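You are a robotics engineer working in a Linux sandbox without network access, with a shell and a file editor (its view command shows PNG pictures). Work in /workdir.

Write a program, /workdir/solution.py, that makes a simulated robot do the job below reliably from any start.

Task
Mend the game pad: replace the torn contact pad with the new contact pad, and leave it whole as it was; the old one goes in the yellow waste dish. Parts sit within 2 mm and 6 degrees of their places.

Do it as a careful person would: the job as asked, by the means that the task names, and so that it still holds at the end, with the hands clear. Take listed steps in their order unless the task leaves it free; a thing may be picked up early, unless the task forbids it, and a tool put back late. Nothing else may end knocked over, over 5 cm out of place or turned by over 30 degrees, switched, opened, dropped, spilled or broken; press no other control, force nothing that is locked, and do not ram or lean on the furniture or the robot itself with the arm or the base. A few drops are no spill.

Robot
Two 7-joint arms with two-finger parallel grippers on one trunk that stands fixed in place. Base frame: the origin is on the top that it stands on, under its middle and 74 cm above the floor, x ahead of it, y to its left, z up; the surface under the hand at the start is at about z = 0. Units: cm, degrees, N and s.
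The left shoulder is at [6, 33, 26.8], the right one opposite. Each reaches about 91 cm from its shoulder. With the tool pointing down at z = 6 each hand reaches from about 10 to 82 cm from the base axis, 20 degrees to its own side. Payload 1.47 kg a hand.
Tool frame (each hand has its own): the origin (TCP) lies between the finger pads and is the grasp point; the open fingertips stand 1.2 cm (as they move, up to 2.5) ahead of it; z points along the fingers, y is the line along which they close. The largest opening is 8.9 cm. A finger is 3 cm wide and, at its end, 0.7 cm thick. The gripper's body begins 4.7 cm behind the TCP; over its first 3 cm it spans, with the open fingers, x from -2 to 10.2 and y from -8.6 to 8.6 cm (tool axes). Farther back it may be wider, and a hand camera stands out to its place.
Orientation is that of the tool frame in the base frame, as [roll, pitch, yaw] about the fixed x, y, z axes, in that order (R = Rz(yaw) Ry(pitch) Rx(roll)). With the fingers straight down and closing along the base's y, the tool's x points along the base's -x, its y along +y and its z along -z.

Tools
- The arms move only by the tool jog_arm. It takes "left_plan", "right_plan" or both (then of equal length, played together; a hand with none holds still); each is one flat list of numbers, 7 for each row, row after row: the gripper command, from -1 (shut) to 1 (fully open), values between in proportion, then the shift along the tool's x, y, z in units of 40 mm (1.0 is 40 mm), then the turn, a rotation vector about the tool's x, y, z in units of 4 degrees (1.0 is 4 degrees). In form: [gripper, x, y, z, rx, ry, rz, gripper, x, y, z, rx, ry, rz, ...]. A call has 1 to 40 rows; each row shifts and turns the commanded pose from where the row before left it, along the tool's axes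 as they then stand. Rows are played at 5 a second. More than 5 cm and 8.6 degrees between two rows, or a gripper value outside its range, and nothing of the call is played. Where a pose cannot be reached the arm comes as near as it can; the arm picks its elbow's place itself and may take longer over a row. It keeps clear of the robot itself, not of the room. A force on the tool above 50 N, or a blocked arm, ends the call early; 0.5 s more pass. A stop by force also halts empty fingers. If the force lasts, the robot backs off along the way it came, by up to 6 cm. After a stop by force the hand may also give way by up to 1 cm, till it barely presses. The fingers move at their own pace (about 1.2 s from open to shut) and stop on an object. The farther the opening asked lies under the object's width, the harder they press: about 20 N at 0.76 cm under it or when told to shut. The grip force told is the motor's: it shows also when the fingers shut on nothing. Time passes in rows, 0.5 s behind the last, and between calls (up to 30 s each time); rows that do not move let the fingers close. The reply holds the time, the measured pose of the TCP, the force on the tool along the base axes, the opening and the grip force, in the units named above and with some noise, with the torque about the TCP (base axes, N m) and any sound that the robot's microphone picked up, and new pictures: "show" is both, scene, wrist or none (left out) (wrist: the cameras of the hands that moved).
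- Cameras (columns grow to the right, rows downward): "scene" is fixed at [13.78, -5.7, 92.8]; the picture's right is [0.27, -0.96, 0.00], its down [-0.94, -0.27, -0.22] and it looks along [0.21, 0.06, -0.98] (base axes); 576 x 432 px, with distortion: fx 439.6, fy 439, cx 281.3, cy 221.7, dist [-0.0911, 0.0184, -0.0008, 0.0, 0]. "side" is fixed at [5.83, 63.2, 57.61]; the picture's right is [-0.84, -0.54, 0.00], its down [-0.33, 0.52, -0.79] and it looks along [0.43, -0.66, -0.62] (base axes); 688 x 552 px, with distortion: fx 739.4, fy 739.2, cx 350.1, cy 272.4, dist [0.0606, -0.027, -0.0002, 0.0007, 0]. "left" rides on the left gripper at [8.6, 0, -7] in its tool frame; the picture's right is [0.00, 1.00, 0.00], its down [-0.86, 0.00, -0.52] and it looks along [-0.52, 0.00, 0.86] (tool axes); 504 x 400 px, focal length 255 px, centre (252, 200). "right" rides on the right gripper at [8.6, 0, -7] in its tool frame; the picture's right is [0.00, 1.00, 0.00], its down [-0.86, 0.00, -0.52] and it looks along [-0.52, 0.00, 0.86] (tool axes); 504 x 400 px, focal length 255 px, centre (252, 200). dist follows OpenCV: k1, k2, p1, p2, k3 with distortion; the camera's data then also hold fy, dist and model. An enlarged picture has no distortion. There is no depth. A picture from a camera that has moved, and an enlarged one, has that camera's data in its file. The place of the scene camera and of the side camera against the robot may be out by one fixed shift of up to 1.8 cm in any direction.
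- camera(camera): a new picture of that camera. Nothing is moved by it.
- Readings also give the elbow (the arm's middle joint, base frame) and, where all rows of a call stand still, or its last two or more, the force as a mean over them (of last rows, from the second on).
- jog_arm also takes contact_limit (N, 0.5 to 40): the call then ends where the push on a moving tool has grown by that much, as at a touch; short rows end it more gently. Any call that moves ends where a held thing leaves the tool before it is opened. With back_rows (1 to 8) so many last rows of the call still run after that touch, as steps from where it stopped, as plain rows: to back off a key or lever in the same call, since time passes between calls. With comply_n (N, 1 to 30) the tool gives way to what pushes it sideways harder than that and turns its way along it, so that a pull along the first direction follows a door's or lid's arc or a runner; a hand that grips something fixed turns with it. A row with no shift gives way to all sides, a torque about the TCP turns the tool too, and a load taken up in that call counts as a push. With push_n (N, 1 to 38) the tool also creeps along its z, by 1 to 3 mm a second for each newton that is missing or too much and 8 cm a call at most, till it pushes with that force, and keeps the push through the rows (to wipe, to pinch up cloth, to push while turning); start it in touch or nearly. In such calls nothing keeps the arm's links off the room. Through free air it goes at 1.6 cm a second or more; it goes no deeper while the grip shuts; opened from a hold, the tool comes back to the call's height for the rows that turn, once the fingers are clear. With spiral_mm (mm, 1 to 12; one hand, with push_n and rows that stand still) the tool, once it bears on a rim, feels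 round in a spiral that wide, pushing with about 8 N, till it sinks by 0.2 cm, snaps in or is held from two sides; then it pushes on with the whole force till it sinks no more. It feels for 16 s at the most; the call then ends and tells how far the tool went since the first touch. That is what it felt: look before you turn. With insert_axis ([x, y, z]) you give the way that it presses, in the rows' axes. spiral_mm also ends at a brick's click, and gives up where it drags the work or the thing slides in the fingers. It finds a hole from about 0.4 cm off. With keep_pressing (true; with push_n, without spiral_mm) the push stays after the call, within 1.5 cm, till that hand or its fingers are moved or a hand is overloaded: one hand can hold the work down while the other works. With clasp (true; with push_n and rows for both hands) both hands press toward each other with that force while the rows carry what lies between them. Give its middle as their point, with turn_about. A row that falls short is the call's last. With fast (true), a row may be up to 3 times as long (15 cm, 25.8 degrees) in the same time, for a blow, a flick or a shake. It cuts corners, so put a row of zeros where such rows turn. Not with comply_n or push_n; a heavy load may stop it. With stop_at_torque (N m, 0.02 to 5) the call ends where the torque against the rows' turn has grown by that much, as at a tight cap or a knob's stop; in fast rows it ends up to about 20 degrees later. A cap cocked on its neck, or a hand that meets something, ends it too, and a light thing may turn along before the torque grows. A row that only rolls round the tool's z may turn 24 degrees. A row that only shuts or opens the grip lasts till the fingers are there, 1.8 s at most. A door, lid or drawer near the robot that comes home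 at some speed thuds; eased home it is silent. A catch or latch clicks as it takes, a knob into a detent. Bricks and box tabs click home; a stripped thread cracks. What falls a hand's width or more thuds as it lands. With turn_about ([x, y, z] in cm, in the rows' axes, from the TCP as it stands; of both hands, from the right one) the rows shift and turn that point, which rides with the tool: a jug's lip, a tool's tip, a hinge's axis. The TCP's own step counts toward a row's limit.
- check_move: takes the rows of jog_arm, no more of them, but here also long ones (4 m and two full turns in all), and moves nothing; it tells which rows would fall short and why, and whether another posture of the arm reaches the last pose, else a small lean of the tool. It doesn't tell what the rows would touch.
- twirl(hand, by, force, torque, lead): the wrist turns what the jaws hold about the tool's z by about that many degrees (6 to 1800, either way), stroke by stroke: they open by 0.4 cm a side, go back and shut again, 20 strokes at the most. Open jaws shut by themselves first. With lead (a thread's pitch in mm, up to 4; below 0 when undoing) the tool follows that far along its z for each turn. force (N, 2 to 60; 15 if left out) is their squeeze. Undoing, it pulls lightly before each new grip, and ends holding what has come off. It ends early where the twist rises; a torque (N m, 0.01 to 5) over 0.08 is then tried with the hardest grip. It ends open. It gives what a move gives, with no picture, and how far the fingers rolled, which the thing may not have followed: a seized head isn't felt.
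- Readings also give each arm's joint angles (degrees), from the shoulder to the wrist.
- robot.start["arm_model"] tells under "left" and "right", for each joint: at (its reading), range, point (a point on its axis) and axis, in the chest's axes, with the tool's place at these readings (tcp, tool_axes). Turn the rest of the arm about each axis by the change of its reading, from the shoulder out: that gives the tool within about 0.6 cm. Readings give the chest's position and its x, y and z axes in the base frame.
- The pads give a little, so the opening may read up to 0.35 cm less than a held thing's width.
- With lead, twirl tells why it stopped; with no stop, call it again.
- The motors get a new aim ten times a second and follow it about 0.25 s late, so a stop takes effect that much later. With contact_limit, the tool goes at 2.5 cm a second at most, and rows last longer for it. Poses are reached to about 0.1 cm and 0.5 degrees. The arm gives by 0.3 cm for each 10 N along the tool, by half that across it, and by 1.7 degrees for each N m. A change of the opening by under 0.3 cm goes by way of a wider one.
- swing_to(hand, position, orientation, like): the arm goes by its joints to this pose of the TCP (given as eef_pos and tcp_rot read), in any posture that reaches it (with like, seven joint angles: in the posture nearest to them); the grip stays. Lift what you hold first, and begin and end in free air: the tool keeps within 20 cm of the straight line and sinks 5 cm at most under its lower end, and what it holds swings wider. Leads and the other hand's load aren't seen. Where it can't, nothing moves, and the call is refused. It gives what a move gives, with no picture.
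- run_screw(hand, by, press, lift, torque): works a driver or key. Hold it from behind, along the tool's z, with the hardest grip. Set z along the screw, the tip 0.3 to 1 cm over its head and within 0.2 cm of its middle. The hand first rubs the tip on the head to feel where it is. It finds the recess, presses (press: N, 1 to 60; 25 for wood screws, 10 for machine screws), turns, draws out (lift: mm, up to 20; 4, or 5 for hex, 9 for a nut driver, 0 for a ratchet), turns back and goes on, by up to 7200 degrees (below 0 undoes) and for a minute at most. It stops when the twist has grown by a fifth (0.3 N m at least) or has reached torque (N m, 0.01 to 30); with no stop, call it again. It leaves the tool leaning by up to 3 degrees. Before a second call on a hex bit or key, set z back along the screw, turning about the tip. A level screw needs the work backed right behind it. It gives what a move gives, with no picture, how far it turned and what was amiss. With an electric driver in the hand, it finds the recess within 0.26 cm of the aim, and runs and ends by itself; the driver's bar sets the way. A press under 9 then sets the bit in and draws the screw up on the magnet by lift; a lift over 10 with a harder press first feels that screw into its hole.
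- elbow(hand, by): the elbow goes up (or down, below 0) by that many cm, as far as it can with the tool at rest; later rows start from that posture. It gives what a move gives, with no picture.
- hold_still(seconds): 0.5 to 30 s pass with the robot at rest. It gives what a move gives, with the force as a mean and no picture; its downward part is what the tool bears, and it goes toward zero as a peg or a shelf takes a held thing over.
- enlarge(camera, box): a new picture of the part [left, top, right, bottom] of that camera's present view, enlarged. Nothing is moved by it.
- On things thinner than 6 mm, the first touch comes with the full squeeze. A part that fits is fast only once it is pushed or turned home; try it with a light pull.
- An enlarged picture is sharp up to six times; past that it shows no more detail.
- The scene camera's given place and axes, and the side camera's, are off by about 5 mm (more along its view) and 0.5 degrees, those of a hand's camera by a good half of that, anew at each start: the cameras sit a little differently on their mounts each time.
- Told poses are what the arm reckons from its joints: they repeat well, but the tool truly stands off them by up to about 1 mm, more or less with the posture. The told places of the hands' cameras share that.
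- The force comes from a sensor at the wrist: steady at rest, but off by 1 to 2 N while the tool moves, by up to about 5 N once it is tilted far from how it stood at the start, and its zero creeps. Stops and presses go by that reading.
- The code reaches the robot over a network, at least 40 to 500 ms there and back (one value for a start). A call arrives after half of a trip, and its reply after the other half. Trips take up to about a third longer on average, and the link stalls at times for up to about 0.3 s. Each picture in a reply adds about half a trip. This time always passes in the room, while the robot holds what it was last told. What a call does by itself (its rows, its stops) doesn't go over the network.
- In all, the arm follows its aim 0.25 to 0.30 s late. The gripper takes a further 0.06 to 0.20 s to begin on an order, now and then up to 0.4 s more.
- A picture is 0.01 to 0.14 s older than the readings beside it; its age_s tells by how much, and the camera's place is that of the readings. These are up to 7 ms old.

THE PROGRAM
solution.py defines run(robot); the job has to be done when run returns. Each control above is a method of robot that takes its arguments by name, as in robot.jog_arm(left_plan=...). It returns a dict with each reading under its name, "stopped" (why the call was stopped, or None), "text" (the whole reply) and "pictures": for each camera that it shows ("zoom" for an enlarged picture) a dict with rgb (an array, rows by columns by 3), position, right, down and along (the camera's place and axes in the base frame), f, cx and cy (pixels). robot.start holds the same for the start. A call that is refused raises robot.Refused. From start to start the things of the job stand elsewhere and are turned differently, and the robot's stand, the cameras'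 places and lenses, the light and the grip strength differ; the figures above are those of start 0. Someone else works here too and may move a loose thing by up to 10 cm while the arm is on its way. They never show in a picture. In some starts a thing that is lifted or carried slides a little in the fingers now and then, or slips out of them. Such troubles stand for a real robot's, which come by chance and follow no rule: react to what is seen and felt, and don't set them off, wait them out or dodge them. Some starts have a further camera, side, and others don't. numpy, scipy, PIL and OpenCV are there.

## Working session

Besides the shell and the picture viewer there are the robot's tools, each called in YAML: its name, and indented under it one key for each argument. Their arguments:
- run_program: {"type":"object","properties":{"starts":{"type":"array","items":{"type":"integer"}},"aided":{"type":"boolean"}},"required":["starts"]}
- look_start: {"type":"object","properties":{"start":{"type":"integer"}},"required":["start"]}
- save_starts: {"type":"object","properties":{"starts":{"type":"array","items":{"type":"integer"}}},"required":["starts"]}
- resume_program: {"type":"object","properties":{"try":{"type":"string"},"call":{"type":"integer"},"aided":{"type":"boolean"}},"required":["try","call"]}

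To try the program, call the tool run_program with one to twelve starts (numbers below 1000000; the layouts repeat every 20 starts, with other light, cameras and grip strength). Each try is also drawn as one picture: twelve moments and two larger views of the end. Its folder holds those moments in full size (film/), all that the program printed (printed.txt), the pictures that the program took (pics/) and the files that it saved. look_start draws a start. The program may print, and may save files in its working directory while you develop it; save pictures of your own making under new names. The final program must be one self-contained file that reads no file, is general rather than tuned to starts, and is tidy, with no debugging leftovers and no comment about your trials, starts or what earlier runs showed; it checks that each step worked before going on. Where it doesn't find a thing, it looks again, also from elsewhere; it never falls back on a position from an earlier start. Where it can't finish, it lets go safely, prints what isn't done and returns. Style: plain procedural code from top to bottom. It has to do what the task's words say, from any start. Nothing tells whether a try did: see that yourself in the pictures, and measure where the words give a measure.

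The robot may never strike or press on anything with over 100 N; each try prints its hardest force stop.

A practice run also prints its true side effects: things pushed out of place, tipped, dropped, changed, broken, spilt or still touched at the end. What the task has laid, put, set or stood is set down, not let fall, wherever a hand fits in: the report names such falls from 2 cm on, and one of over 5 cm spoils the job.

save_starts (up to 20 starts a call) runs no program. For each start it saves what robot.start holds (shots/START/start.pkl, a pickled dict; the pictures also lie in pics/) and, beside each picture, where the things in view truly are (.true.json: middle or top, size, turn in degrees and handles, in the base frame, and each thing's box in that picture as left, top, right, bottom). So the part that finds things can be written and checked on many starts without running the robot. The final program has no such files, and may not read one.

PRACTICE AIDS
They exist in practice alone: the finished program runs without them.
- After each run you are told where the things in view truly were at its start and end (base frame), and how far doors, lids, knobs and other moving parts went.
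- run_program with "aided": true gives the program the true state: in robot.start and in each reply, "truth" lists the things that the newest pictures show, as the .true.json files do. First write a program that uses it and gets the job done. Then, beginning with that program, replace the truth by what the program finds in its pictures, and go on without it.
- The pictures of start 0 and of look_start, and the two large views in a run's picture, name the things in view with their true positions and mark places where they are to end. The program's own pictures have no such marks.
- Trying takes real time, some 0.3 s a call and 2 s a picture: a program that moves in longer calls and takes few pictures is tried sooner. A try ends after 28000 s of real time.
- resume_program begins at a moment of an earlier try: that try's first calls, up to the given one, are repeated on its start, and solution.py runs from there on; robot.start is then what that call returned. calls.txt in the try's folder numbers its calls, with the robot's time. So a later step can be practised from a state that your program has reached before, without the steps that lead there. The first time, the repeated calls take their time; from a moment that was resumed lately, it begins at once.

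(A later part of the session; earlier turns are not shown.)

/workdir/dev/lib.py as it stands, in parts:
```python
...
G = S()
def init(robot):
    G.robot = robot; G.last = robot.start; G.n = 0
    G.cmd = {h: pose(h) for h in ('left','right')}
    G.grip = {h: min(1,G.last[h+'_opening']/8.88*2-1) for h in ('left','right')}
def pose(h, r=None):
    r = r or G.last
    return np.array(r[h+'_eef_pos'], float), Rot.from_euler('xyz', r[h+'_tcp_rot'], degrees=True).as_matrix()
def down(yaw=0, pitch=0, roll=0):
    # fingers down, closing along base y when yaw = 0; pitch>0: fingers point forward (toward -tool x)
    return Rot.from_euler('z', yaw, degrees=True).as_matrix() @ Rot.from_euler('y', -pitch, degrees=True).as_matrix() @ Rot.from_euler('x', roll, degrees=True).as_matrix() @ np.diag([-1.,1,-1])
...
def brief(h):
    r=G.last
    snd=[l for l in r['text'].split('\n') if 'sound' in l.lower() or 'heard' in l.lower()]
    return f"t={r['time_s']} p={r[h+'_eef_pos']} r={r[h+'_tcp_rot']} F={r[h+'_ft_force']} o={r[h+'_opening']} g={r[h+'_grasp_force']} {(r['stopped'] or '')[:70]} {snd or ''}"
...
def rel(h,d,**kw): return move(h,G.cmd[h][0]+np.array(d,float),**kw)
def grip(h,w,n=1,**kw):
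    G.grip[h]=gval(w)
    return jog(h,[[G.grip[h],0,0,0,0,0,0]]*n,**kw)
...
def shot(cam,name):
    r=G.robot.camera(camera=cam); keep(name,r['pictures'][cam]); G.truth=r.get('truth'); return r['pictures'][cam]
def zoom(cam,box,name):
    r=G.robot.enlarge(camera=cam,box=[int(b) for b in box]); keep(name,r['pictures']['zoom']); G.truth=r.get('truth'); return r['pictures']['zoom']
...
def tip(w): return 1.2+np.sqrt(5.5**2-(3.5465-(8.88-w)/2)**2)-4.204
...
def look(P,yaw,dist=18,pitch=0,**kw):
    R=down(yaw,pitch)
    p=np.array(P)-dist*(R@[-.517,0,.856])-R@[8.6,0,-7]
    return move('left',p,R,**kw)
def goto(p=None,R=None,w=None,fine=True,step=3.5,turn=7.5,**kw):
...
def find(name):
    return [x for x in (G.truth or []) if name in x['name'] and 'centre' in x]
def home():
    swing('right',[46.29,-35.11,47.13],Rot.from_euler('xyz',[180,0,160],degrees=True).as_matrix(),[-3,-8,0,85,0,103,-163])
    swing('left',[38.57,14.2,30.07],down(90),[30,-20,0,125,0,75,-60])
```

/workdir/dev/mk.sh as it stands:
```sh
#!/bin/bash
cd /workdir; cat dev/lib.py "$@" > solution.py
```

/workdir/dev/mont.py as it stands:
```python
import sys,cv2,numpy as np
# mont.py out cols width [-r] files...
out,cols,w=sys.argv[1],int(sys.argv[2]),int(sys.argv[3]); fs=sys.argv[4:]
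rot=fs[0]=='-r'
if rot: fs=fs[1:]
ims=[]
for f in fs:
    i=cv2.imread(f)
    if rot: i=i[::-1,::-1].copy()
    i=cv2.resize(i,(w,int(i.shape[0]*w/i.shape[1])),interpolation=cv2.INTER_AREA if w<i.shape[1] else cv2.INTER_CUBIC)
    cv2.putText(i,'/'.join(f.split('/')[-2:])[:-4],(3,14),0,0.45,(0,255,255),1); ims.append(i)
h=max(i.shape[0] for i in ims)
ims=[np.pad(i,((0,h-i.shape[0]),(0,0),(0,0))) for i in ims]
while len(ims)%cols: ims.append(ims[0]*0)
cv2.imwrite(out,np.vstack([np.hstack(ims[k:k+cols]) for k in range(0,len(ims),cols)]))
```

```bash
cd /workdir; cut -c1-200 runs/012_start0/printed.txt | sed 's/stopped in row.*as muc/STOP/; s/ r=\[[^]]*\]//' | head -230
```

```text
t=2.6 p=[46.29, -35.14, 47.09] F=[-0.1, -0.3, -0.2] o=8.88 g=0.0   [-3.5, -8.2, 0.5, 85.3, -0.1, 102.7, -163.0] [7.0, -33.0, 56.6]
t=5.3 p=[38.6, 14.19, 30.05] F=[-0.6, 0.0, -0.1] o=8.88 g=0.1   [29.6, -19.9, 0.3, 124.9, 0.1, 75.1, -59.9] [1.59, 35.49, 56.1]
[37.  6.] {'name': 'new contact pad', 'centre': [50.4, -9.7, 0.3], 'size': [2.8, 2.8, 0.6], 'yaw': -86.0, 'tilt': 0, 'foot_top_z': [0.0, 0.6]} {'name': 'waste dish', 'centre': [30.5, -11.3, 1.2], 'siz
== rear
   down t=11.5 p=[37.05, 5.99, 5.4] F=[-0.1, -0.2, 0.1] o=6.48 g=0.0  
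   grip t=13.2 p=[37.01, 5.97, 5.43] F=[-2.6, -0.2, 0.5] o=5.01 g=17.2  
   lift t=15.0 p=[37.14, 5.99, 5.85] F=[-0.4, 0.1, 0.1] o=5.01 g=17.2  ['heard: pop']
   up t=16.3 p=[37.01, 6.02, 8.44] F=[0.2, 0.1, -0.2] o=5.01 g=17.2  
   over t=18.8 p=[48.68, 29.43, 8.39] F=[0.1, -0.1, -0.3] o=5.01 g=18.2  
    game pad rear shell [46.7, 29.6, 2.6] -90.0 0 [1.4, 3.7]
   touch dz=0.62 t=23.6 p=[48.52, 29.52, 3.88] F=[0.2, -0.2, 0.4] o=5.01 g=17.7 STOPh 
    game pad rear shell [46.7, 29.6, 1.5] -90.0 0 [0.4, 2.5]
== cell
   down t=34.2 p=[37.03, 6.02, 6.3] F=[-0.2, -0.3, 0.0] o=3.96 g=0.0  
   grip t=36.2 p=[36.98, 6.01, 6.3] F=[-0.5, -0.1, 0.3] o=3.21 g=11.5  
   lift t=38.1 p=[37.01, 6.0, 6.71] F=[-0.1, 0.0, -0.1] o=3.21 g=11.4  ['heard: pop']
   up t=39.4 p=[36.98, 6.01, 9.28] F=[0.3, -0.1, 0.4] o=3.21 g=11.7  
   over t=41.2 p=[42.06, 22.26, 9.27] F=[0.1, 0.0, -0.3] o=3.21 g=11.8  
    pouch cell [42.2, 22.2, 2.8] -90.0 5 [2.2, 3.4]
   touch dz=1.87 t=46.3 p=[42.05, 22.21, 4.97] F=[-0.6, 0.0, 2.9] o=3.24 g=12.4 STOPh 
    pouch cell [42.0, 22.2, 2.0] -83.0 42 [0.4, 3.7]
== keyL
   down t=57.8 p=[40.49, 9.75, 5.55] F=[0.0, 0.5, 0.9] o=3.12 g=0.1 STOPh 
   grip t=59.9 p=[40.5, 9.8, 5.59] F=[-0.5, 2.4, 1.2] o=2.4 g=11.6  
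   lift t=61.7 p=[40.49, 9.73, 6.01] F=[0.0, 0.0, 0.1] o=2.4 g=11.8  ['heard: pop']
   up t=63.0 p=[40.47, 9.75, 8.22] F=[0.0, -0.1, -0.1] o=2.4 g=11.6  
   over t=64.6 p=[47.0, 15.05, 8.21] F=[0.1, -0.3, -0.2] o=2.4 g=11.3  
    shoulder key [45.6, 15.0, 2.2] -90.0 0 [1.3, 3.1]
    shoulder key [39.1, 2.2, 3.1] -90.0 0 [2.2, 4.0]
   touch dz=0.36 t=69.6 p=[46.99, 14.95, 3.4] F=[0.0, -0.3, 0.7] o=2.4 g=11.6 STOP 
    shoulder key [45.6, 14.9, 0.9] -90.0 0 [0.0, 1.8]
    shoulder key [39.1, 2.2, 3.1] -90.0 0 [2.2, 4.0]
== keyR
   down t=79.9 p=[40.56, 2.16, 5.56] F=[0.1, 0.0, 1.0] o=3.15 g=0.7 STOPh 
   grip t=81.8 p=[40.56, 2.22, 5.61] F=[-0.3, 1.1, 2.6] o=2.4 g=12.0  
   lift t=83.7 p=[40.57, 2.23, 5.92] F=[0.0, -0.2, 0.2] o=2.4 g=11.9  ['heard: pop']
   up t=85.0 p=[40.52, 2.21, 8.31] F=[0.0, -0.4, -0.1] o=2.4 g=11.7  
   over t=86.5 p=[47.02, 8.92, 8.22] F=[0.3, -0.8, 0.0] o=2.4 g=11.6  
    shoulder key [45.6, 14.9, 0.9] -90.0 0 [0.0, 1.8]
    shoulder key [45.5, 9.0, 2.2] -90.0 0 [1.2, 3.1]
   touch dz=0.36 t=92.8 p=[47.01, 8.97, 3.4] F=[0.0, -0.3, 0.7] o=2.4 g=11.7 STOP 
    shoulder key [45.6, 14.9, 0.9] -90.0 0 [0.0, 1.8]
    shoulder key [45.6, 9.0, 0.9] -90.0 0 [0.0, 1.8]
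== motL
   down t=104.2 p=[32.93, 11.29, 5.25] F=[0.3, -0.2, 0.4] o=2.43 g=0.2  
   grip t=105.7 p=[32.92, 11.32, 5.25] F=[-0.4, 2.5, 1.3] o=1.59 g=12.0  
   lift t=107.6 p=[32.94, 11.23, 5.63] F=[0.1, -0.1, 0.1] o=1.59 g=12.6  ['heard: pop']
   up t=108.8 p=[32.91, 11.28, 8.23] F=[-0.1, -0.2, -0.2] o=1.59 g=12.0  
   over t=110.5 p=[26.02, 12.94, 8.21] F=[0.3, -0.6, 0.0] o=1.59 g=12.4  
    rumble motor [26.9, 13.0, 2.4] -90.0 0 [1.6, 3.2]
   touch dz=-0.03 t=116.2 p=[26.04, 13.05, 3.02] F=[0.2, 0.0, 0.2] o=1.59 g=12.2 STOP 
    rumble motor [26.9, 13.0, 0.8] -90.0 0 [0.0, 1.5]
== motR
   down t=126.2 p=[32.91, 0.76, 5.22] F=[0.2, -0.3, 0.0] o=2.43 g=0.1  
   grip t=128.2 p=[32.91, 0.75, 5.23] F=[0.1, -0.4, 0.0] o=1.59 g=12.8  ['heard: pop']
   lift t=130.0 p=[32.89, 0.78, 5.61] F=[0.1, -0.3, -0.1] o=1.59 g=12.5  
   up t=131.3 p=[32.84, 0.83, 8.25] F=[0.5, -0.2, -0.1] o=1.59 g=12.3  
   over t=132.8 p=[26.04, 6.88, 8.26] F=[-0.1, -0.4, 0.3] o=1.59 g=12.1  
    rumble motor [26.9, 13.0, 0.8] -90.0 0 [0.0, 1.5]
    rumble motor [26.9, 7.1, 2.4] -90.0 0 [1.6, 3.2]
   touch dz=-0.03 t=138.5 p=[25.99, 6.98, 3.02] F=[0.0, -0.4, 0.4] o=1.59 g=12.9 STOP 
    rumble motor [26.9, 13.0, 0.8] -90.0 0 [0.0, 1.5]
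    rumble motor [26.9, 7.0, 0.8] -90.0 0 [0.0, 1.5]
== frame
   down t=150.2 p=[37.02, 5.97, 5.58] F=[0.3, -0.3, -0.1] o=4.32 g=0.0  
   grip t=152.5 p=[36.99, 5.97, 5.59] F=[0.2, -0.2, 0.2] o=3.6 g=12.0  
   lift t=154.3 p=[36.97, 5.98, 5.99] F=[0.1, -0.4, -0.1] o=3.6 g=12.3  ['heard: pop']
   up t=155.6 p=[36.95, 6.05, 8.52] F=[0.2, -0.5, -0.2] o=3.6 g=12.1  
   over t=158.1 p=[31.71, 29.5, 8.54] F=[0.0, -0.4, -0.3] o=3.6 g=12.3  
    inner frame [31.7, 29.5, 3.0] -90.0 2 [2.6, 3.4]
   touch dz=0.16 t=163.4 p=[31.73, 29.46, 3.87] F=[0.1, -0.3, 0.7] o=3.6 g=11.4 STOP 
    inner frame [31.8, 29.5, 1.5] -90.0 0 [1.2, 1.9]
== board
   down t=173.8 p=[37.02, 6.03, 5.08] F=[0.3, -0.6, 0.4] o=4.29 g=0.1  
   grip t=175.9 p=[37.04, 6.03, 5.11] F=[0.2, -0.3, 0.2] o=3.6 g=11.6  
   lift t=177.6 p=[37.01, 6.07, 5.55] F=[0.0, -0.3, 0.0] o=3.6 g=12.1  
   up t=179.1 p=[36.95, 6.07, 8.11] F=[-0.1, -0.7, -0.1] o=3.6 g=11.8  
   over t=182.2 p=[37.96, 29.47, 8.19] F=[-0.2, -0.3, -0.2] o=3.6 g=12.0  
    game pad board [38.0, 29.5, 3.0] -90.0 1 [2.7, 3.3]
   touch dz=0.01 t=187.7 p=[37.96, 29.47, 3.43] F=[0.4, -0.4, 0.4] o=3.6 g=11.8 STOP 
    game pad board [38.0, 29.4, 1.4] -90.0 0 [1.2, 1.6]
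== torn
   down t=198.5 p=[37.02, 10.41, 4.97] F=[-0.8, 0.6, 3.4] o=3.15 g=0.1  
   grip t=200.6 p=[37.02, 10.4, 5.0] F=[1.1, 0.8, 2.8] o=2.79 g=11.7  
   lift t=202.4 p=[36.94, 10.39, 5.2] F=[0.2, -0.4, 0.1] o=2.79 g=11.5  
   up t=203.8 p=[36.98, 10.41, 7.93] F=[0.0, -0.3, -0.2] o=2.79 g=11.5  
   over t=207.5 p=[30.48, -11.22, 7.97] F=[0.3, -0.2, 0.0] o=2.79 g=12.5  
    torn contact pad [30.5, -11.2, 2.2] -158.0 0 [1.8, 2.5]
   touch dz=0.15 t=213.0 p=[30.51, -11.27, 3.22] F=[0.2, -0.6, 0.5] o=2.79 g=11.2 STOP 
    torn contact pad [30.5, -11.3, 0.7] -158.0 0 [0.4, 1.0]
== new
   down t=225.0 p=[50.49, -9.69, 2.71] F=[-0.2, -0.2, 0.5] o=4.05 g=0.1  
   grip t=227.3 p=[50.48, -9.68, 2.7] F=[0.0, -0.4, 0.6] o=2.79 g=12.1  
   lift t=229.1 p=[50.46, -9.69, 3.09] F=[0.1, -0.4, -0.1] o=2.79 g=11.9  
   up t=230.5 p=[50.45, -9.69, 5.64] F=[-0.2, -0.1, 0.3] o=2.79 g=11.6  
   over t=234.5 p=[36.98, 10.42, 8.96] F=[-0.2, -0.1, 0.4] o=2.79 g=11.4  
    new contact pad [37.0, 10.4, 4.1] -90.0 0 [3.8, 4.5]
   touch dz=0.14 t=239.7 p=[37.0, 10.38, 5.01] F=[-0.4, -0.1, 1.1] o=2.79 g=11.8 STOP 
   push dz=0.11 t=241.0 p=[37.0, 10.38, 4.98] F=[-1.0, 0.5, 2.8] o=2.79 g=11.3  
   push dz=0.11 t=242.2 p=[37.0, 10.38, 4.98] F=[-0.9, 0.4, 3.4] o=2.79 g=12.0  
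   push dz=0.09 t=243.5 p=[37.0, 10.38, 4.96] F=[-1.8, 0.5, 5.6] o=2.79 g=11.4  
   push dz=0.07 t=244.8 p=[37.03, 10.39, 4.94] F=[-3.0, 1.6, 8.2] o=2.79 g=11.5  
    new contact pad [37.0, 10.4, 2.5] -90.0 0 [2.2, 2.8]
== board
   down t=255.9 p=[37.95, 29.47, 3.42] F=[0.2, -0.4, 0.4] o=4.32 g=0.2  
   grip t=258.0 p=[37.94, 29.47, 3.44] F=[0.1, -0.6, 0.4] o=3.6 g=11.8  
   lift t=259.8 p=[37.93, 29.48, 3.86] F=[0.0, -0.5, 0.1] o=3.6 g=12.1  
   up t=261.1 p=[37.9, 29.49, 6.39] F=[0.0, -0.4, 0.1] o=3.6 g=12.0  
   over t=264.6 p=[37.08, 5.99, 7.69] F=[-0.1, -0.3, 0.3] o=3.6 g=11.8  
    game pad board [37.0, 6.0, 4.6] -90.0 1 [4.4, 4.9]
   touch dz=0.02 t=269.8 p=[37.04, 6.03, 5.14] F=[-0.1, -0.6, 0.5] o=3.6 g=11.6 STOP 
   push dz=0.02 t=271.2 p=[37.05, 6.03, 5.14] F=[-0.6, -0.1, 2.9] o=3.6 g=12.2  
   push dz=0.02 t=272.5 p=[37.05, 6.02, 5.14] F=[-0.5, 0.0, 2.9] o=3.6 g=11.8  
   push dz=0.01 t=273.9 p=[37.06, 6.01, 5.13] F=[-1.5, 0.5, 5.4] o=3.6 g=11.8  
   push dz=0.01 t=275.1 p=[37.06, 6.01, 5.13] F=[-0.2, 0.1, 6.4] o=3.6 g=11.7  
   push dz=0.01 t=276.4 p=[37.06, 6.01, 5.13] F=[-1.0, 0.9, 9.1] o=3.6 g=11.7  
    game pad board [37.0, 6.0, 3.1] -90.0 0 [2.9, 3.3]
== frame
   down t=288.5 p=[31.73, 29.5, 3.67] F=[-0.2, -0.2, 0.4] o=4.29 g=0.1  
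   grip t=290.6 p=[31.73, 29.5, 3.68] F=[0.1, 0.0, 0.3] o=3.6 g=11.9  
   lift t=292.4 p=[31.7, 29.5, 4.04] F=[0.1, -0.2, 0.1] o=3.6 g=11.6  
   up t=293.7 p=[31.66, 29.53, 6.76] F=[-0.2, -0.2, 0.2] o=3.6 g=11.9  
   over t=297.1 p=[37.0, 5.97, 7.92] F=[0.2, -0.2, 0.1] o=3.6 g=11.9  
    inner frame [37.0, 6.0, 5.0] -90.0 1 [4.6, 5.4]
   touch dz=0.01 t=302.1 p=[37.0, 6.03, 5.58] F=[-0.3, -0.6, 0.2] o=3.6 g=11.9 STOP ['heard: snap']
   push dz=0.01 t=303.4 p=[37.0, 6.03, 5.58] F=[-1.1, -0.5, 0.2] o=3.6 g=11.9  
   push dz=0.01 t=304.7 p=[37.0, 6.04, 5.58] F=[-3.2, 0.0, 3.3] o=3.6 g=11.6  
   push dz=0.01 t=306.1 p=[37.0, 6.04, 5.58] F=[-2.4, 1.4, 4.9] o=3.6 g=12.0  
   push dz=-0.00 t=307.4 p=[37.0, 6.04, 5.57] F=[-2.4, 1.2, 5.1] o=3.6 g=11.7  
   push dz=-0.00 t=308.6 p=[37.0, 6.04, 5.57] F=[-3.0, 1.9, 7.2] o=3.6 g=12.0  
   push dz=-0.00 t=309.9 p=[37.0, 6.04, 5.57] F=[-4.4, 2.8, 9.9] o=3.6 g=11.4  
    inner frame [37.0, 6.0, 3.4] -90.0 0 [3.1, 3.7]
== motR
   down t=322.1 p=[25.97, 6.97, 3.06] F=[-0.2, -0.3, 0.3] o=2.37 g=0.0  
   grip t=323.7 p=[25.96, 6.97, 3.08] F=[-0.1, -0.1, 0.2] o=1.59 g=13.0  
   lift t=325.5 p=[25.96, 7.03, 3.43] F=[-0.2, -0.4, 0.0] o=1.59 g=13.0  
   up t=326.8 p=[25.98, 6.95, 6.14] F=[-0.2, -0.2, 0.0] o=1.59 g=12.9  
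   over t=329.7 p=[32.91, 0.7, 7.68] F=[-0.1, 0.0, 0.0] o=1.59 g=12.5  
    rumble motor [33.9, 0.7, 4.6] -90.0 0 [3.8, 5.4]
   touch dz=0.01 t=334.7 p=[32.87, 0.72, 5.26] F=[0.1, -0.3, 0.7] o=1.59 g=12.7 STOP ['heard: snap']
   push dz=0.01 t=336.0 p=[32.87, 0.72, 5.26] F=[-0.1, 0.1, 0.5] o=1.59 g=12.9  
   push dz=0.00 t=337.3 p=[32.88, 0.71, 5.25] F=[-1.6, 2.8, 4.3] o=1.59 g=12.9  
   push dz=0.00 t=338.6 p=[32.88, 0.7, 5.25] F=[-2.2, 3.6, 6.4] o=1.59 g=13.0  
   push dz=0.00 t=339.9 p=[32.88, 0.7, 5.25] F=[-3.3, 4.5, 8.9] o=1.59 g=12.0  
    rumble motor [33.8, 0.7, 3.0] -90.0 0 [2.2, 3.7]
== motL
   down t=350.4 p=[26.06, 12.98, 3.07] F=[0.1, -0.2, 0.3] o=2.43 g=0.1  
   grip t=352.5 p=[26.07, 12.97, 3.08] F=[0.0, -0.5, 0.4] o=1.59 g=12.6  
   lift t=354.3 p=[26.03, 12.97, 3.5] F=[0.0, -0.3, -0.1] o=1.59 g=12.4  
   up t=355.8 p=[26.03, 13.0, 6.03] F=[0.1, -0.2, 0.0] o=1.59 g=12.8  
   over t=359.4 p=[32.9, 11.22, 7.63] F=[0.0, -0.3, 0.2] o=1.59 g=12.9  
    rumble motor [33.9, 11.3, 4.5] -90.0 0 [3.7, 5.2]
   touch dz=0.06 t=364.9 p=[32.97, 11.31, 5.31] F=[0.8, 0.1, -0.8] o=1.59 g=12.1 STOP ['heard: snap']
   push dz=0.06 t=366.1 p=[32.97, 11.32, 5.31] F=[0.0, 0.1, 0.4] o=1.59 g=12.4  
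   push dz=0.06 t=367.4 p=[32.98, 11.32, 5.31] F=[-0.9, 0.8, 3.1] o=1.59 g=12.9  
   push dz=0.06 t=368.8 p=[32.98, 11.32, 5.31] F=[-1.0, 0.6, 3.1] o=1.59 g=12.4  
   push dz=0.06 t=370.1 p=[32.97, 11.31, 5.31] F=[-2.2, 1.3, 6.0] o=1.59 g=12.8  
   push dz=0.06 t=371.4 p=[32.98, 11.31, 5.31] F=[-3.2, 2.1, 8.5] o=1.59 g=12.1  
    rumble motor [33.8, 11.3, 3.0] -90.0 0 [2.2, 3.7]
== keyR
   down t=381.8 p=[47.0, 8.99, 3.02] F=[0.1, 0.0, 0.5] o=3.12 g=0.0  
   grip t=383.9 p=[46.99, 8.99, 3.03] F=[0.0, -0.3, 0.4] o=2.4 g=11.4  
   lift t=385.7 p=[47.01, 8.96, 3.39] F=[0.0, -0.4, 0.2] o=2.4 g=11.9  
   up t=387.0 p=[46.97, 9.0, 6.06] F=[0.3, -0.2, 0.0] o=2.4 g=11.2  
   over t=389.8 p=[40.55, 2.17, 7.65] F=[0.2, 0.2, 0.4] o=2.4 g=11.3  
    arrow key rubber [37.0, 1.6, 2.5] -90.0 0 [2.2, 2.8]
    shoulder key [45.6, 14.9, 0.9] -90.0 0 [0.0, 1.8]
    shoulder key [39.1, 2.2, 4.7] -91.0 0 [3.8, 5.6]
   touch dz=0.14 t=394.7 p=[40.55, 2.15, 5.38] F=[0.7, -1.3, 0.0] o=2.4 g=11.4 STOP 
   push dz=0.16 t=396.0 p=[40.55, 2.15, 5.4] F=[0.2, -0.8, 0.2] o=2.4 g=11.8  
   push dz=0.09 t=397.3 p=[40.57, 2.14, 5.33] F=[0.5, -0.5, 1.1] o=2.4 g=12.0  
   push dz=0.06 t=398.6 p=[40.55, 2.16, 5.3] F=[0.3, -0.6, 2.4] o=2.4 g=11.3  
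   push dz=-0.01 t=399.9 p=[40.58, 2.2, 5.23] F=[0.3, 0.3, 4.0] o=2.4 g=11.6  ['heard: snap']
   push dz=-0.03 t=401.2 p=[40.58, 2.2, 5.21] F=[1.8, 0.7, 5.2] o=2.4 g=11.4  
   push dz=-0.03 t=402.5 p=[40.59, 2.21, 5.21] F=[1.8, 0.6, 5.2] o=2.4 g=11.5  
    arrow key rubber [37.0, 1.6, 2.5] -90.0 0 [2.2, 2.8]
    shoulder key [45.6, 14.9, 0.9] -90.0 0 [0.0, 1.8]
    shoulder key [39.1, 2.2, 3.1] -91.0 0 [2.2, 4.0]
== keyL
   down t=414.9 p=[46.99, 14.97, 3.01] F=[-0.1, -0.1, 0.7] o=3.12 g=0.1  
   grip t=416.9 p=[47.0, 14.96, 3.04] F=[-0.1, 0.0, 0.7] o=2.4 g=12.0  
   lift t=418.7 p=[47.0, 14.96, 3.43] F=[-0.1, 0.1, 0.4] o=2.4 g=11.7  
   up t=420.8 p=[46.99, 15.09, 6.06] F=[0.2, 0.1, 0.5] o=2.4 g=11.9  
   over t=423.6 p=[40.5, 9.78, 7.73] F=[0.0, -0.1, 0.5] o=2.4 g=11.9  
    shoulder key [39.2, 9.7, 4.6] -90.0 0 [3.7, 5.6]
    shoulder key [39.1, 2.2, 3.1] -91.0 0 [2.2, 4.0]
   touch dz=0.34 t=428.4 p=[40.57, 9.74, 5.58] F=[0.2, 0.1, 1.2] o=2.4 g=11.7 STOP 
   push dz=0.32 t=429.6 p=[40.57, 9.74, 5.56] F=[-0.3, 0.5, 3.1] o=2.4 g=12.0  
   push dz=0.32 t=430.9 p=[40.57, 9.74, 5.56] F=[-0.2, 0.3, 3.0] o=2.4 g=11.7  
   push dz=0.22 t=432.2 p=[40.6, 9.75, 5.46] F=[0.2, 0.6, 3.0] o=2.4 g=11.9  
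   push dz=0.14 t=433.5 p=[40.56, 9.74, 5.38] F=[-0.4, 0.7, 4.3] o=2.4 g=12.0  
   push dz=0.10 t=434.8 p=[40.57, 9.74, 5.34] F=[-0.9, 1.0, 5.3] o=2.4 g=11.3  
   push dz=0.06 t=436.1 p=[40.57, 9.75, 5.3] F=[-1.2, 1.0, 6.0] o=2.4 g=11.6  ['heard: snap']
    shoulder key [39.1, 9.8, 3.1] -90.0 0 [2.2, 4.0]
    shoulder key [39.1, 2.2, 3.1] -91.0 0 [2.2, 4.0]
== cell
   down t=448.4 p=[41.99, 22.21, 4.87] F=[0.1, -0.4, 4.0] o=4.05 g=0.7 STOPh 
   grip t=449.9 p=[42.05, 22.21, 4.99] F=[1.2, -0.2, 6.0] o=2.67 g=1.4  
   lift t=451.7 p=[41.84, 22.22, 5.17] F=[0.2, -0.1, 0.5] o=2.64 g=0.1  
   up t=452.8 p=[41.91, 22.22, 6.14] F=[0.4, -0.2, 0.1] o=2.64 g=0.1  
   over t=456.1 p=[37.01, 5.98, 8.71] F=[0.5, -0.2, 0.1] o=2.64 g=0.0  
    pouch cell [41.6, 22.2, 1.9] -84.0 36 [0.4, 3.5]
   touch dz=-0.09 t=461.4 p=[37.0, 6.05, 6.21] F=[0.8, -0.2, 0.6] o=2.73 g=1.4 STOP 
   push dz=-0.10 t=462.7 p=[37.09, 6.05, 6.2] F=[1.4, 0.0, 2.2] o=2.61 g=0.0  
   push dz=-0.10 t=464.0 p=[37.05, 6.06, 6.2] F=[2.7, -1.4, 2.4] o=2.64 g=0.1  
   push dz=-0.13 t=465.2 p=[37.06, 6.05, 6.17] F=[2.2, 1.0, 4.4] o=2.64 g=0.5  
   push dz=-0.15 t=466.6 p=[37.07, 6.05, 6.15] F=[1.6, 0.1, 6.2] o=2.61 g=0.0  
   push dz=-0.16 t=467.8 p=[37.08, 6.02, 6.14] F=[1.3, 0.2, 6.6] o=2.61 g=0.1  
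   push dz=-0.17 t=469.1 p=[37.12, 6.02, 6.13] F=[1.3, 0.7, 8.4] o=2.61 g=0.1  
    pouch cell [41.6, 22.2, 1.9] -84.0 36 [0.4, 3.5]
== rear
   down t=480.9 p=[48.5, 29.51, 3.24] F=[0.2, -0.2, 0.6] o=6.48 g=0.2  
   grip t=482.4 p=[48.5, 29.51, 3.26] F=[0.3, 0.0, 1.1] o=5.01 g=17.4  
   lift t=484.3 p=[48.5, 29.53, 3.65] F=[0.2, -0.2, 0.0] o=5.01 g=17.6  
   up t=485.5 p=[48.48, 29.51, 6.27] F=[0.1, -0.1, 0.1] o=5.01 g=17.9  
   over t=489.4 p=[37.27, 5.89, 7.81] F=[0.1, -0.4, 0.1] o=5.01 g=17.9  
    game pad rear shell [35.2, 6.1, 5.3] -90.0 0 [4.2, 6.4]
   touch dz=0.01 t=494.4 p=[37.0, 5.97, 5.47] F=[0.2, -2.5, -2.1] o=5.01 g=18.0 STOP ['heard: snap']
   push dz=0.01 t=495.7 p=[37.0, 5.97, 5.47] F=[-0.1, -2.5, -2.2] o=5.01 g=18.0  
   push dz=0.01 t=497.0 p=[37.0, 5.97, 5.47] F=[-1.7, -3.6, 0.0] o=5.01 g=17.7  
   push dz=0.01 t=498.3 p=[37.0, 5.97, 5.47] F=[-2.9, -2.7, 2.6] o=5.01 g=18.5  
   push dz=0.01 t=499.6 p=[37.0, 5.97, 5.47] F=[-3.8, -1.9, 4.9] o=5.01 g=17.4  
   push dz=0.00 t=500.9 p=[37.0, 5.97, 5.46] F=[-4.6, -1.1, 7.4] o=5.01 g=17.7  
   push dz=0.00 t=502.2 p=[37.01, 5.97, 5.46] F=[-5.4, -0.6, 9.8] o=5.01 g=17.6  
    game pad rear shell [35.2, 6.0, 3.7] -90.0 0 [2.6, 4.7]
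t=510.7 p=[29.46, 5.98, 12.99] F=[0.3, 0.2, 0.6] o=8.76 g=0.0  
    {'name': 'new contact pad', 'centre': [37.0, 10.4, 2.5], 'size': [2.8, 2.8, 0.6], 'yaw': -90.0, 'tilt': 0, 'foot_top_z': [2.2, 2.8]}
    {'name': 'game pad front shell', 'centre': [35.2, 6.0, 2.9], 'size': [15.0, 8.7, 2.4], 'yaw': -90.0, 'tilt': 0, 'foot_top_z': [1.8, 4.1]}
    {'name': 'shoulder key', 'centre': [39.1, 9.8, 3.1], 'size': [2.4, 2.3, 1.8], 'yaw': -90.0, 'tilt': 0, 'foot_top_z': [2.2, 4.0]}
    {'name': 'shoulder key', 'centre': [39.1, 2.2, 3.1], 'size': [2.4, 2.3, 1.8], 'yaw': -91.0, 'tilt': 0, 'foot_top_z': [2.2, 4.0]}
```

```bash
cd /workdir; ls runs/012_start0/*.png | wc -l; python dev/mont.py pics/m.png 3 504 runs/003_start0/{top_z,near_z,y90_z,y180_z,mat}.png runs/012_start0/end.png runs/012_start0/rear_{g0,h1,e2}.png
```

```text
56
```

View /workdir/pics/m.png

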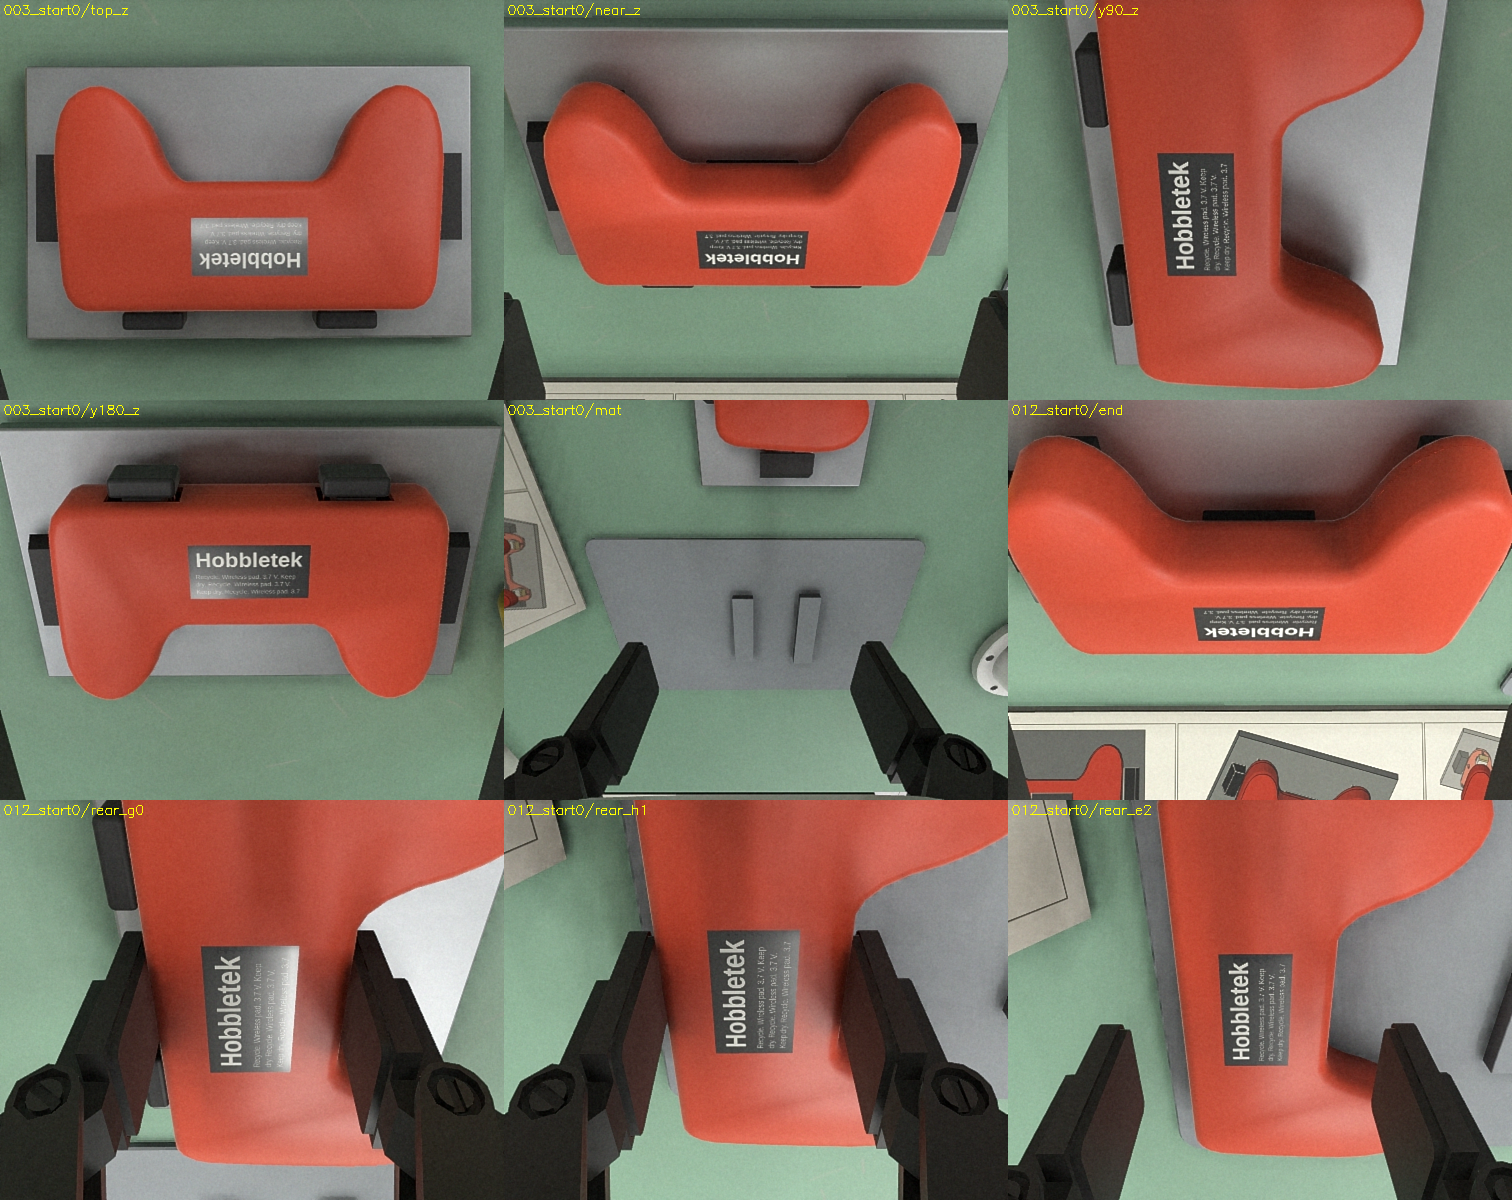

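```bash
cd /workdir; cat > dev/e12.py <<'EOF'
# aided full sequence, statistics of slides
PARTS=dict(
 rear=((0.05,0),3.2,90,5.0,6.5,2.6,'rear',.9,(-6.3,2.6,-7.6,7.6)),
 cell=((0,0),3.75,90,3.2,4.0,3.6,'cell',.8,(-1.6,1.6,-1.3,1.3)),
 keyL=((4.0,3.8),2.7,0,2.4,3.1,2.2,'key',.8,(-3.1,-.7,-1.2,1.2)),
 keyR=((4.0,-3.8),2.7,0,2.4,3.1,2.2,'key',.8,(-3.1,-.7,-1.2,1.2)),
 motL=((-4.1,5.3),2.7,0,1.6,2.4,2.2,'motor',.8,(-1,2.8,-.8,.8)),
 motR=((-4.1,-5.3),2.7,0,1.6,2.4,2.2,'motor',.8,(-1,2.8,-.8,.8)),
 frame=((0,0),3.15,90,3.6,4.3,3.06,'frame',.8,(-1.8,1.8,-5.4,5.4)),
 board=((0,0),2.68,90,3.6,4.3,2.9,'board',.8,(-1.8,1.8,-5.5,5.5)),
)
def plan(O,new,dish):
    U,V=np.meshgrid(np.arange(-25,20,.25),np.arange(-25,45,.25),indexing='ij')
    def rect(a,b,c,d): return (U>=a)&(U<=b)&(V>=c)&(V<=d)
    lev=np.where(rect(-14.8,15.2,14,33),.4,0.)
    block=rect(-7.7,4,-9.5,9.5)|(U>16.5)|rect(-6.1,-4.5,19.5,27.5)|rect(-1,2.8,18,29)
    block|=np.hypot(U+O[0]-new[0],V+O[1]-new[1])<4.5
    block|=np.hypot(U+O[0]-dish[0],V+O[1]-dish[1])<7.5
    block|=np.hypot(U+O[0],V+O[1])<16
    out={'board':(.9,23.5,1.2)}
    for n in ('rear','frame','cell','keyL','keyR','motL','motR'):
        d,tz,yaw,w,wo,zb,tn,sq,(a,b,c,e)=PARTS[n]
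        hu,hv=(1.7,wo/2+1.5) if yaw==0 else (wo/2+1.5,1.7)
        best=None
        cand=[(u,v) for u in np.arange(-20,15,.5) for v in np.arange(-20,40,.5)]
        cand.sort(key=lambda c:np.hypot(c[0]-d[0],c[1]-d[1])+(0 if 14<c[1]<33 else 12))
        for u,v in cand:
            if np.hypot(u+O[0]-6,v+O[1]-33)<23.5: continue
            m=rect(u+a-.7,u+b+.7,v+c-.7,v+e+.7); f=rect(u-hu-.3,u+hu+.3,v-hv-.3,v+hv+.3)
            if block[m|f].any() or np.ptp(lev[m])>0 or lev[f].max()>lev[m].max(): continue
            out[n]=(u,v,float(lev[m][0])); block|=rect(u+a,u+b,v+c,v+e)|rect(u-hu,u+hu,v-hv,v+hv); break
    return out
def P(t): print('  ',t,brief('left').replace('the force on the tool changed by as muc',''))
def up(z): goto([*pose('left')[0][:2],z],fine=False,quiet=True,step=1.5)
def near(tn,p,name=None,box=(106,150,398,382)):
    if name: zoom('left',box,name+'%d'%G.n); G.n+=1
    else: G.truth=G.robot.camera(camera='left')['truth']
    c=find(tn)
    return min(c,key=lambda x:np.linalg.norm(np.array(x['centre'][:2])-p[:2])) if c else None
def offs(x):
    if x is None: return None
    p,R=pose('left'); return np.round(np.r_[R.T@(np.array(x['centre'])-p),(x['yaw']-np.degrees(np.arctan2(R[1,0],R[0,0]))+45)%90-45,x['tilt']],2)
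def pick(n,tn,p,yaw,w,wo,sq):
    goto([p[0],p[1],p[2]+4.5],down(yaw),w=wo,fine=False,quiet=True)
    x=near(tn,np.array(p),n+'_a',(106,60,398,292)); print('   sees',x and (x['centre'],x['yaw'],x['tilt']))
    goto([p[0],p[1],p[2]+1.6],step=1.5,quiet=True)
    rel('left',[0,0,-1.6],step=.3,contact_limit=4,quiet=True)
    grip('left',w-sq,n=1,quiet=True); P('grip dz=%.2f'%(pose('left')[0][2]-p[2]))
    if abs(G.last['left_opening']-w)>.2: print('MISSED',n); raise StopIteration
    G.o0=offs(near(tn,np.array(p),n+'_g')); G.t0=G.last['time_s']
    up(max(p[2]+2.4,G.clear))
    if G.last['stopped']: P('up')
def put(n,p,yaw,w,wo,tn,seat):
    goto([p[0],p[1],pose('left')[0][2]],down(yaw),fine=False,quiet=True)
    if G.last['stopped']: P('over')
    goto([p[0],p[1],p[2]+1.5],step=1,quiet=True)
    if G.last['stopped']: P('low')
    x=near(tn,pose('left')[0],n+'_h'); o=offs(x)
    d=None if o is None else np.round(o-G.o0,2)
    print('   CARRY',n,d,'t=%.1f'%(G.last['time_s']-G.t0),'SLIDE' if d is None or np.abs(d[:3]).max()>.16 or np.abs(d[3:]).max()>3 else '')
    if abs(G.last['left_opening']-w)>.2:
        print('LOST',n,G.last['left_opening']); up(14); print(near(tn,pose('left')[0],n+'_lost',(0,0,504,400))); raise StopIteration
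    rel('left',[0,0,-1.8],contact_limit=3,step=.15,quiet=True); P('touch dz=%.2f'%(pose('left')[0][2]-p[2]))
    if seat and 'snap' not in G.last['text']:
        rel('left',[0,0,-.6],contact_limit=seat,step=.1,quiet=True); P('push dz=%.2f'%(pose('left')[0][2]-p[2]))
    grip('left',wo,n=1,quiet=True)
    rel('left',[0,0,4.5],step=1,quiet=True)
    x=near(tn,np.array(p),n+'_e',(106,60,398,292)); print('   left at',x and (x['centre'],x['yaw'],x['tilt']))
def run(robot):
    try: job(robot)
    except StopIteration: pass
def job(robot):
    init(robot); home()
    G.truth=robot.camera(camera='left')['truth']+robot.start['truth']
    goto([30,5,38],down(90,-31),fine=False,quiet=True); T=G.truth; shot('left','survey'); G.truth=G.truth+T
    new=find('new contact')[0]; dish=find('waste dish')[0]; O=np.round(np.array(find('rear shell')[0]['centre'][:2])+[1.8,0])
    PARK=plan(O,new['centre'],dish['centre']); print(O,PARK)
    for yaw in (0,180,90):
        look([O[0]-1.8,O[1],2.5],yaw,21,0,quiet=True); zoom('left',[76,60,428,340],'cal%d'%yaw)
    for n,(d,tz,yaw,w,wo,zb,tn,sq,_) in PARTS.items():
        print('==',n)
        z=tz+tip(w); G.clear=z-zb+4.5
        pick(n,tn,[*(O+d),z],yaw,w,wo,sq)
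        k=PARK[n]
        put(n,[*(O+k[:2]),z-zb+k[2]],yaw,w,wo,tn,0); up(9.5)
    print('== torn'); G.clear=7.3
    pick('torn','torn',[*(O+[-.03,4.4]),2.45+tip(2.8)],90,2.8,3.15,.8)
    dish=near('waste dish',O) or dish
    put('torn',[*dish['centre'][:2],.6+tip(2.8)],dish['yaw']%180,2.8,3.5,'torn',0); up(9)
    print('== new')
    goto([*new['centre'][:2],9],down(90),quiet=True,fine=False); new=near('new contact',O) or new
    pick('new','new contact',[*new['centre'][:2],.1+tip(2.8)],(new['yaw']-45)%90+45,2.8,3.6,.8)
    put('new',[*(O+[0,4.4]),2.45+tip(2.8)],90,2.8,3.15,'new',6)
    for n,(d,tz,yaw,w,wo,zb,tn,sq,_) in list(PARTS.items())[::-1]:
        print('==',n)
        z=tz+tip(w); k=PARK[n]; G.clear=z-zb+4.6
        up(9.5); goto([*(O+k[:2]),9.5],down(yaw),quiet=True,fine=False)
        pick(n,tn,[*(O+k[:2]),z-zb+k[2]],yaw,w,wo,sq)
        put(n,[*(O+d),z],yaw,w,wo,tn,8)
    up(15); print('DONE')
EOF
dev/mk.sh dev/e12.py
```

```text
(no output)
```

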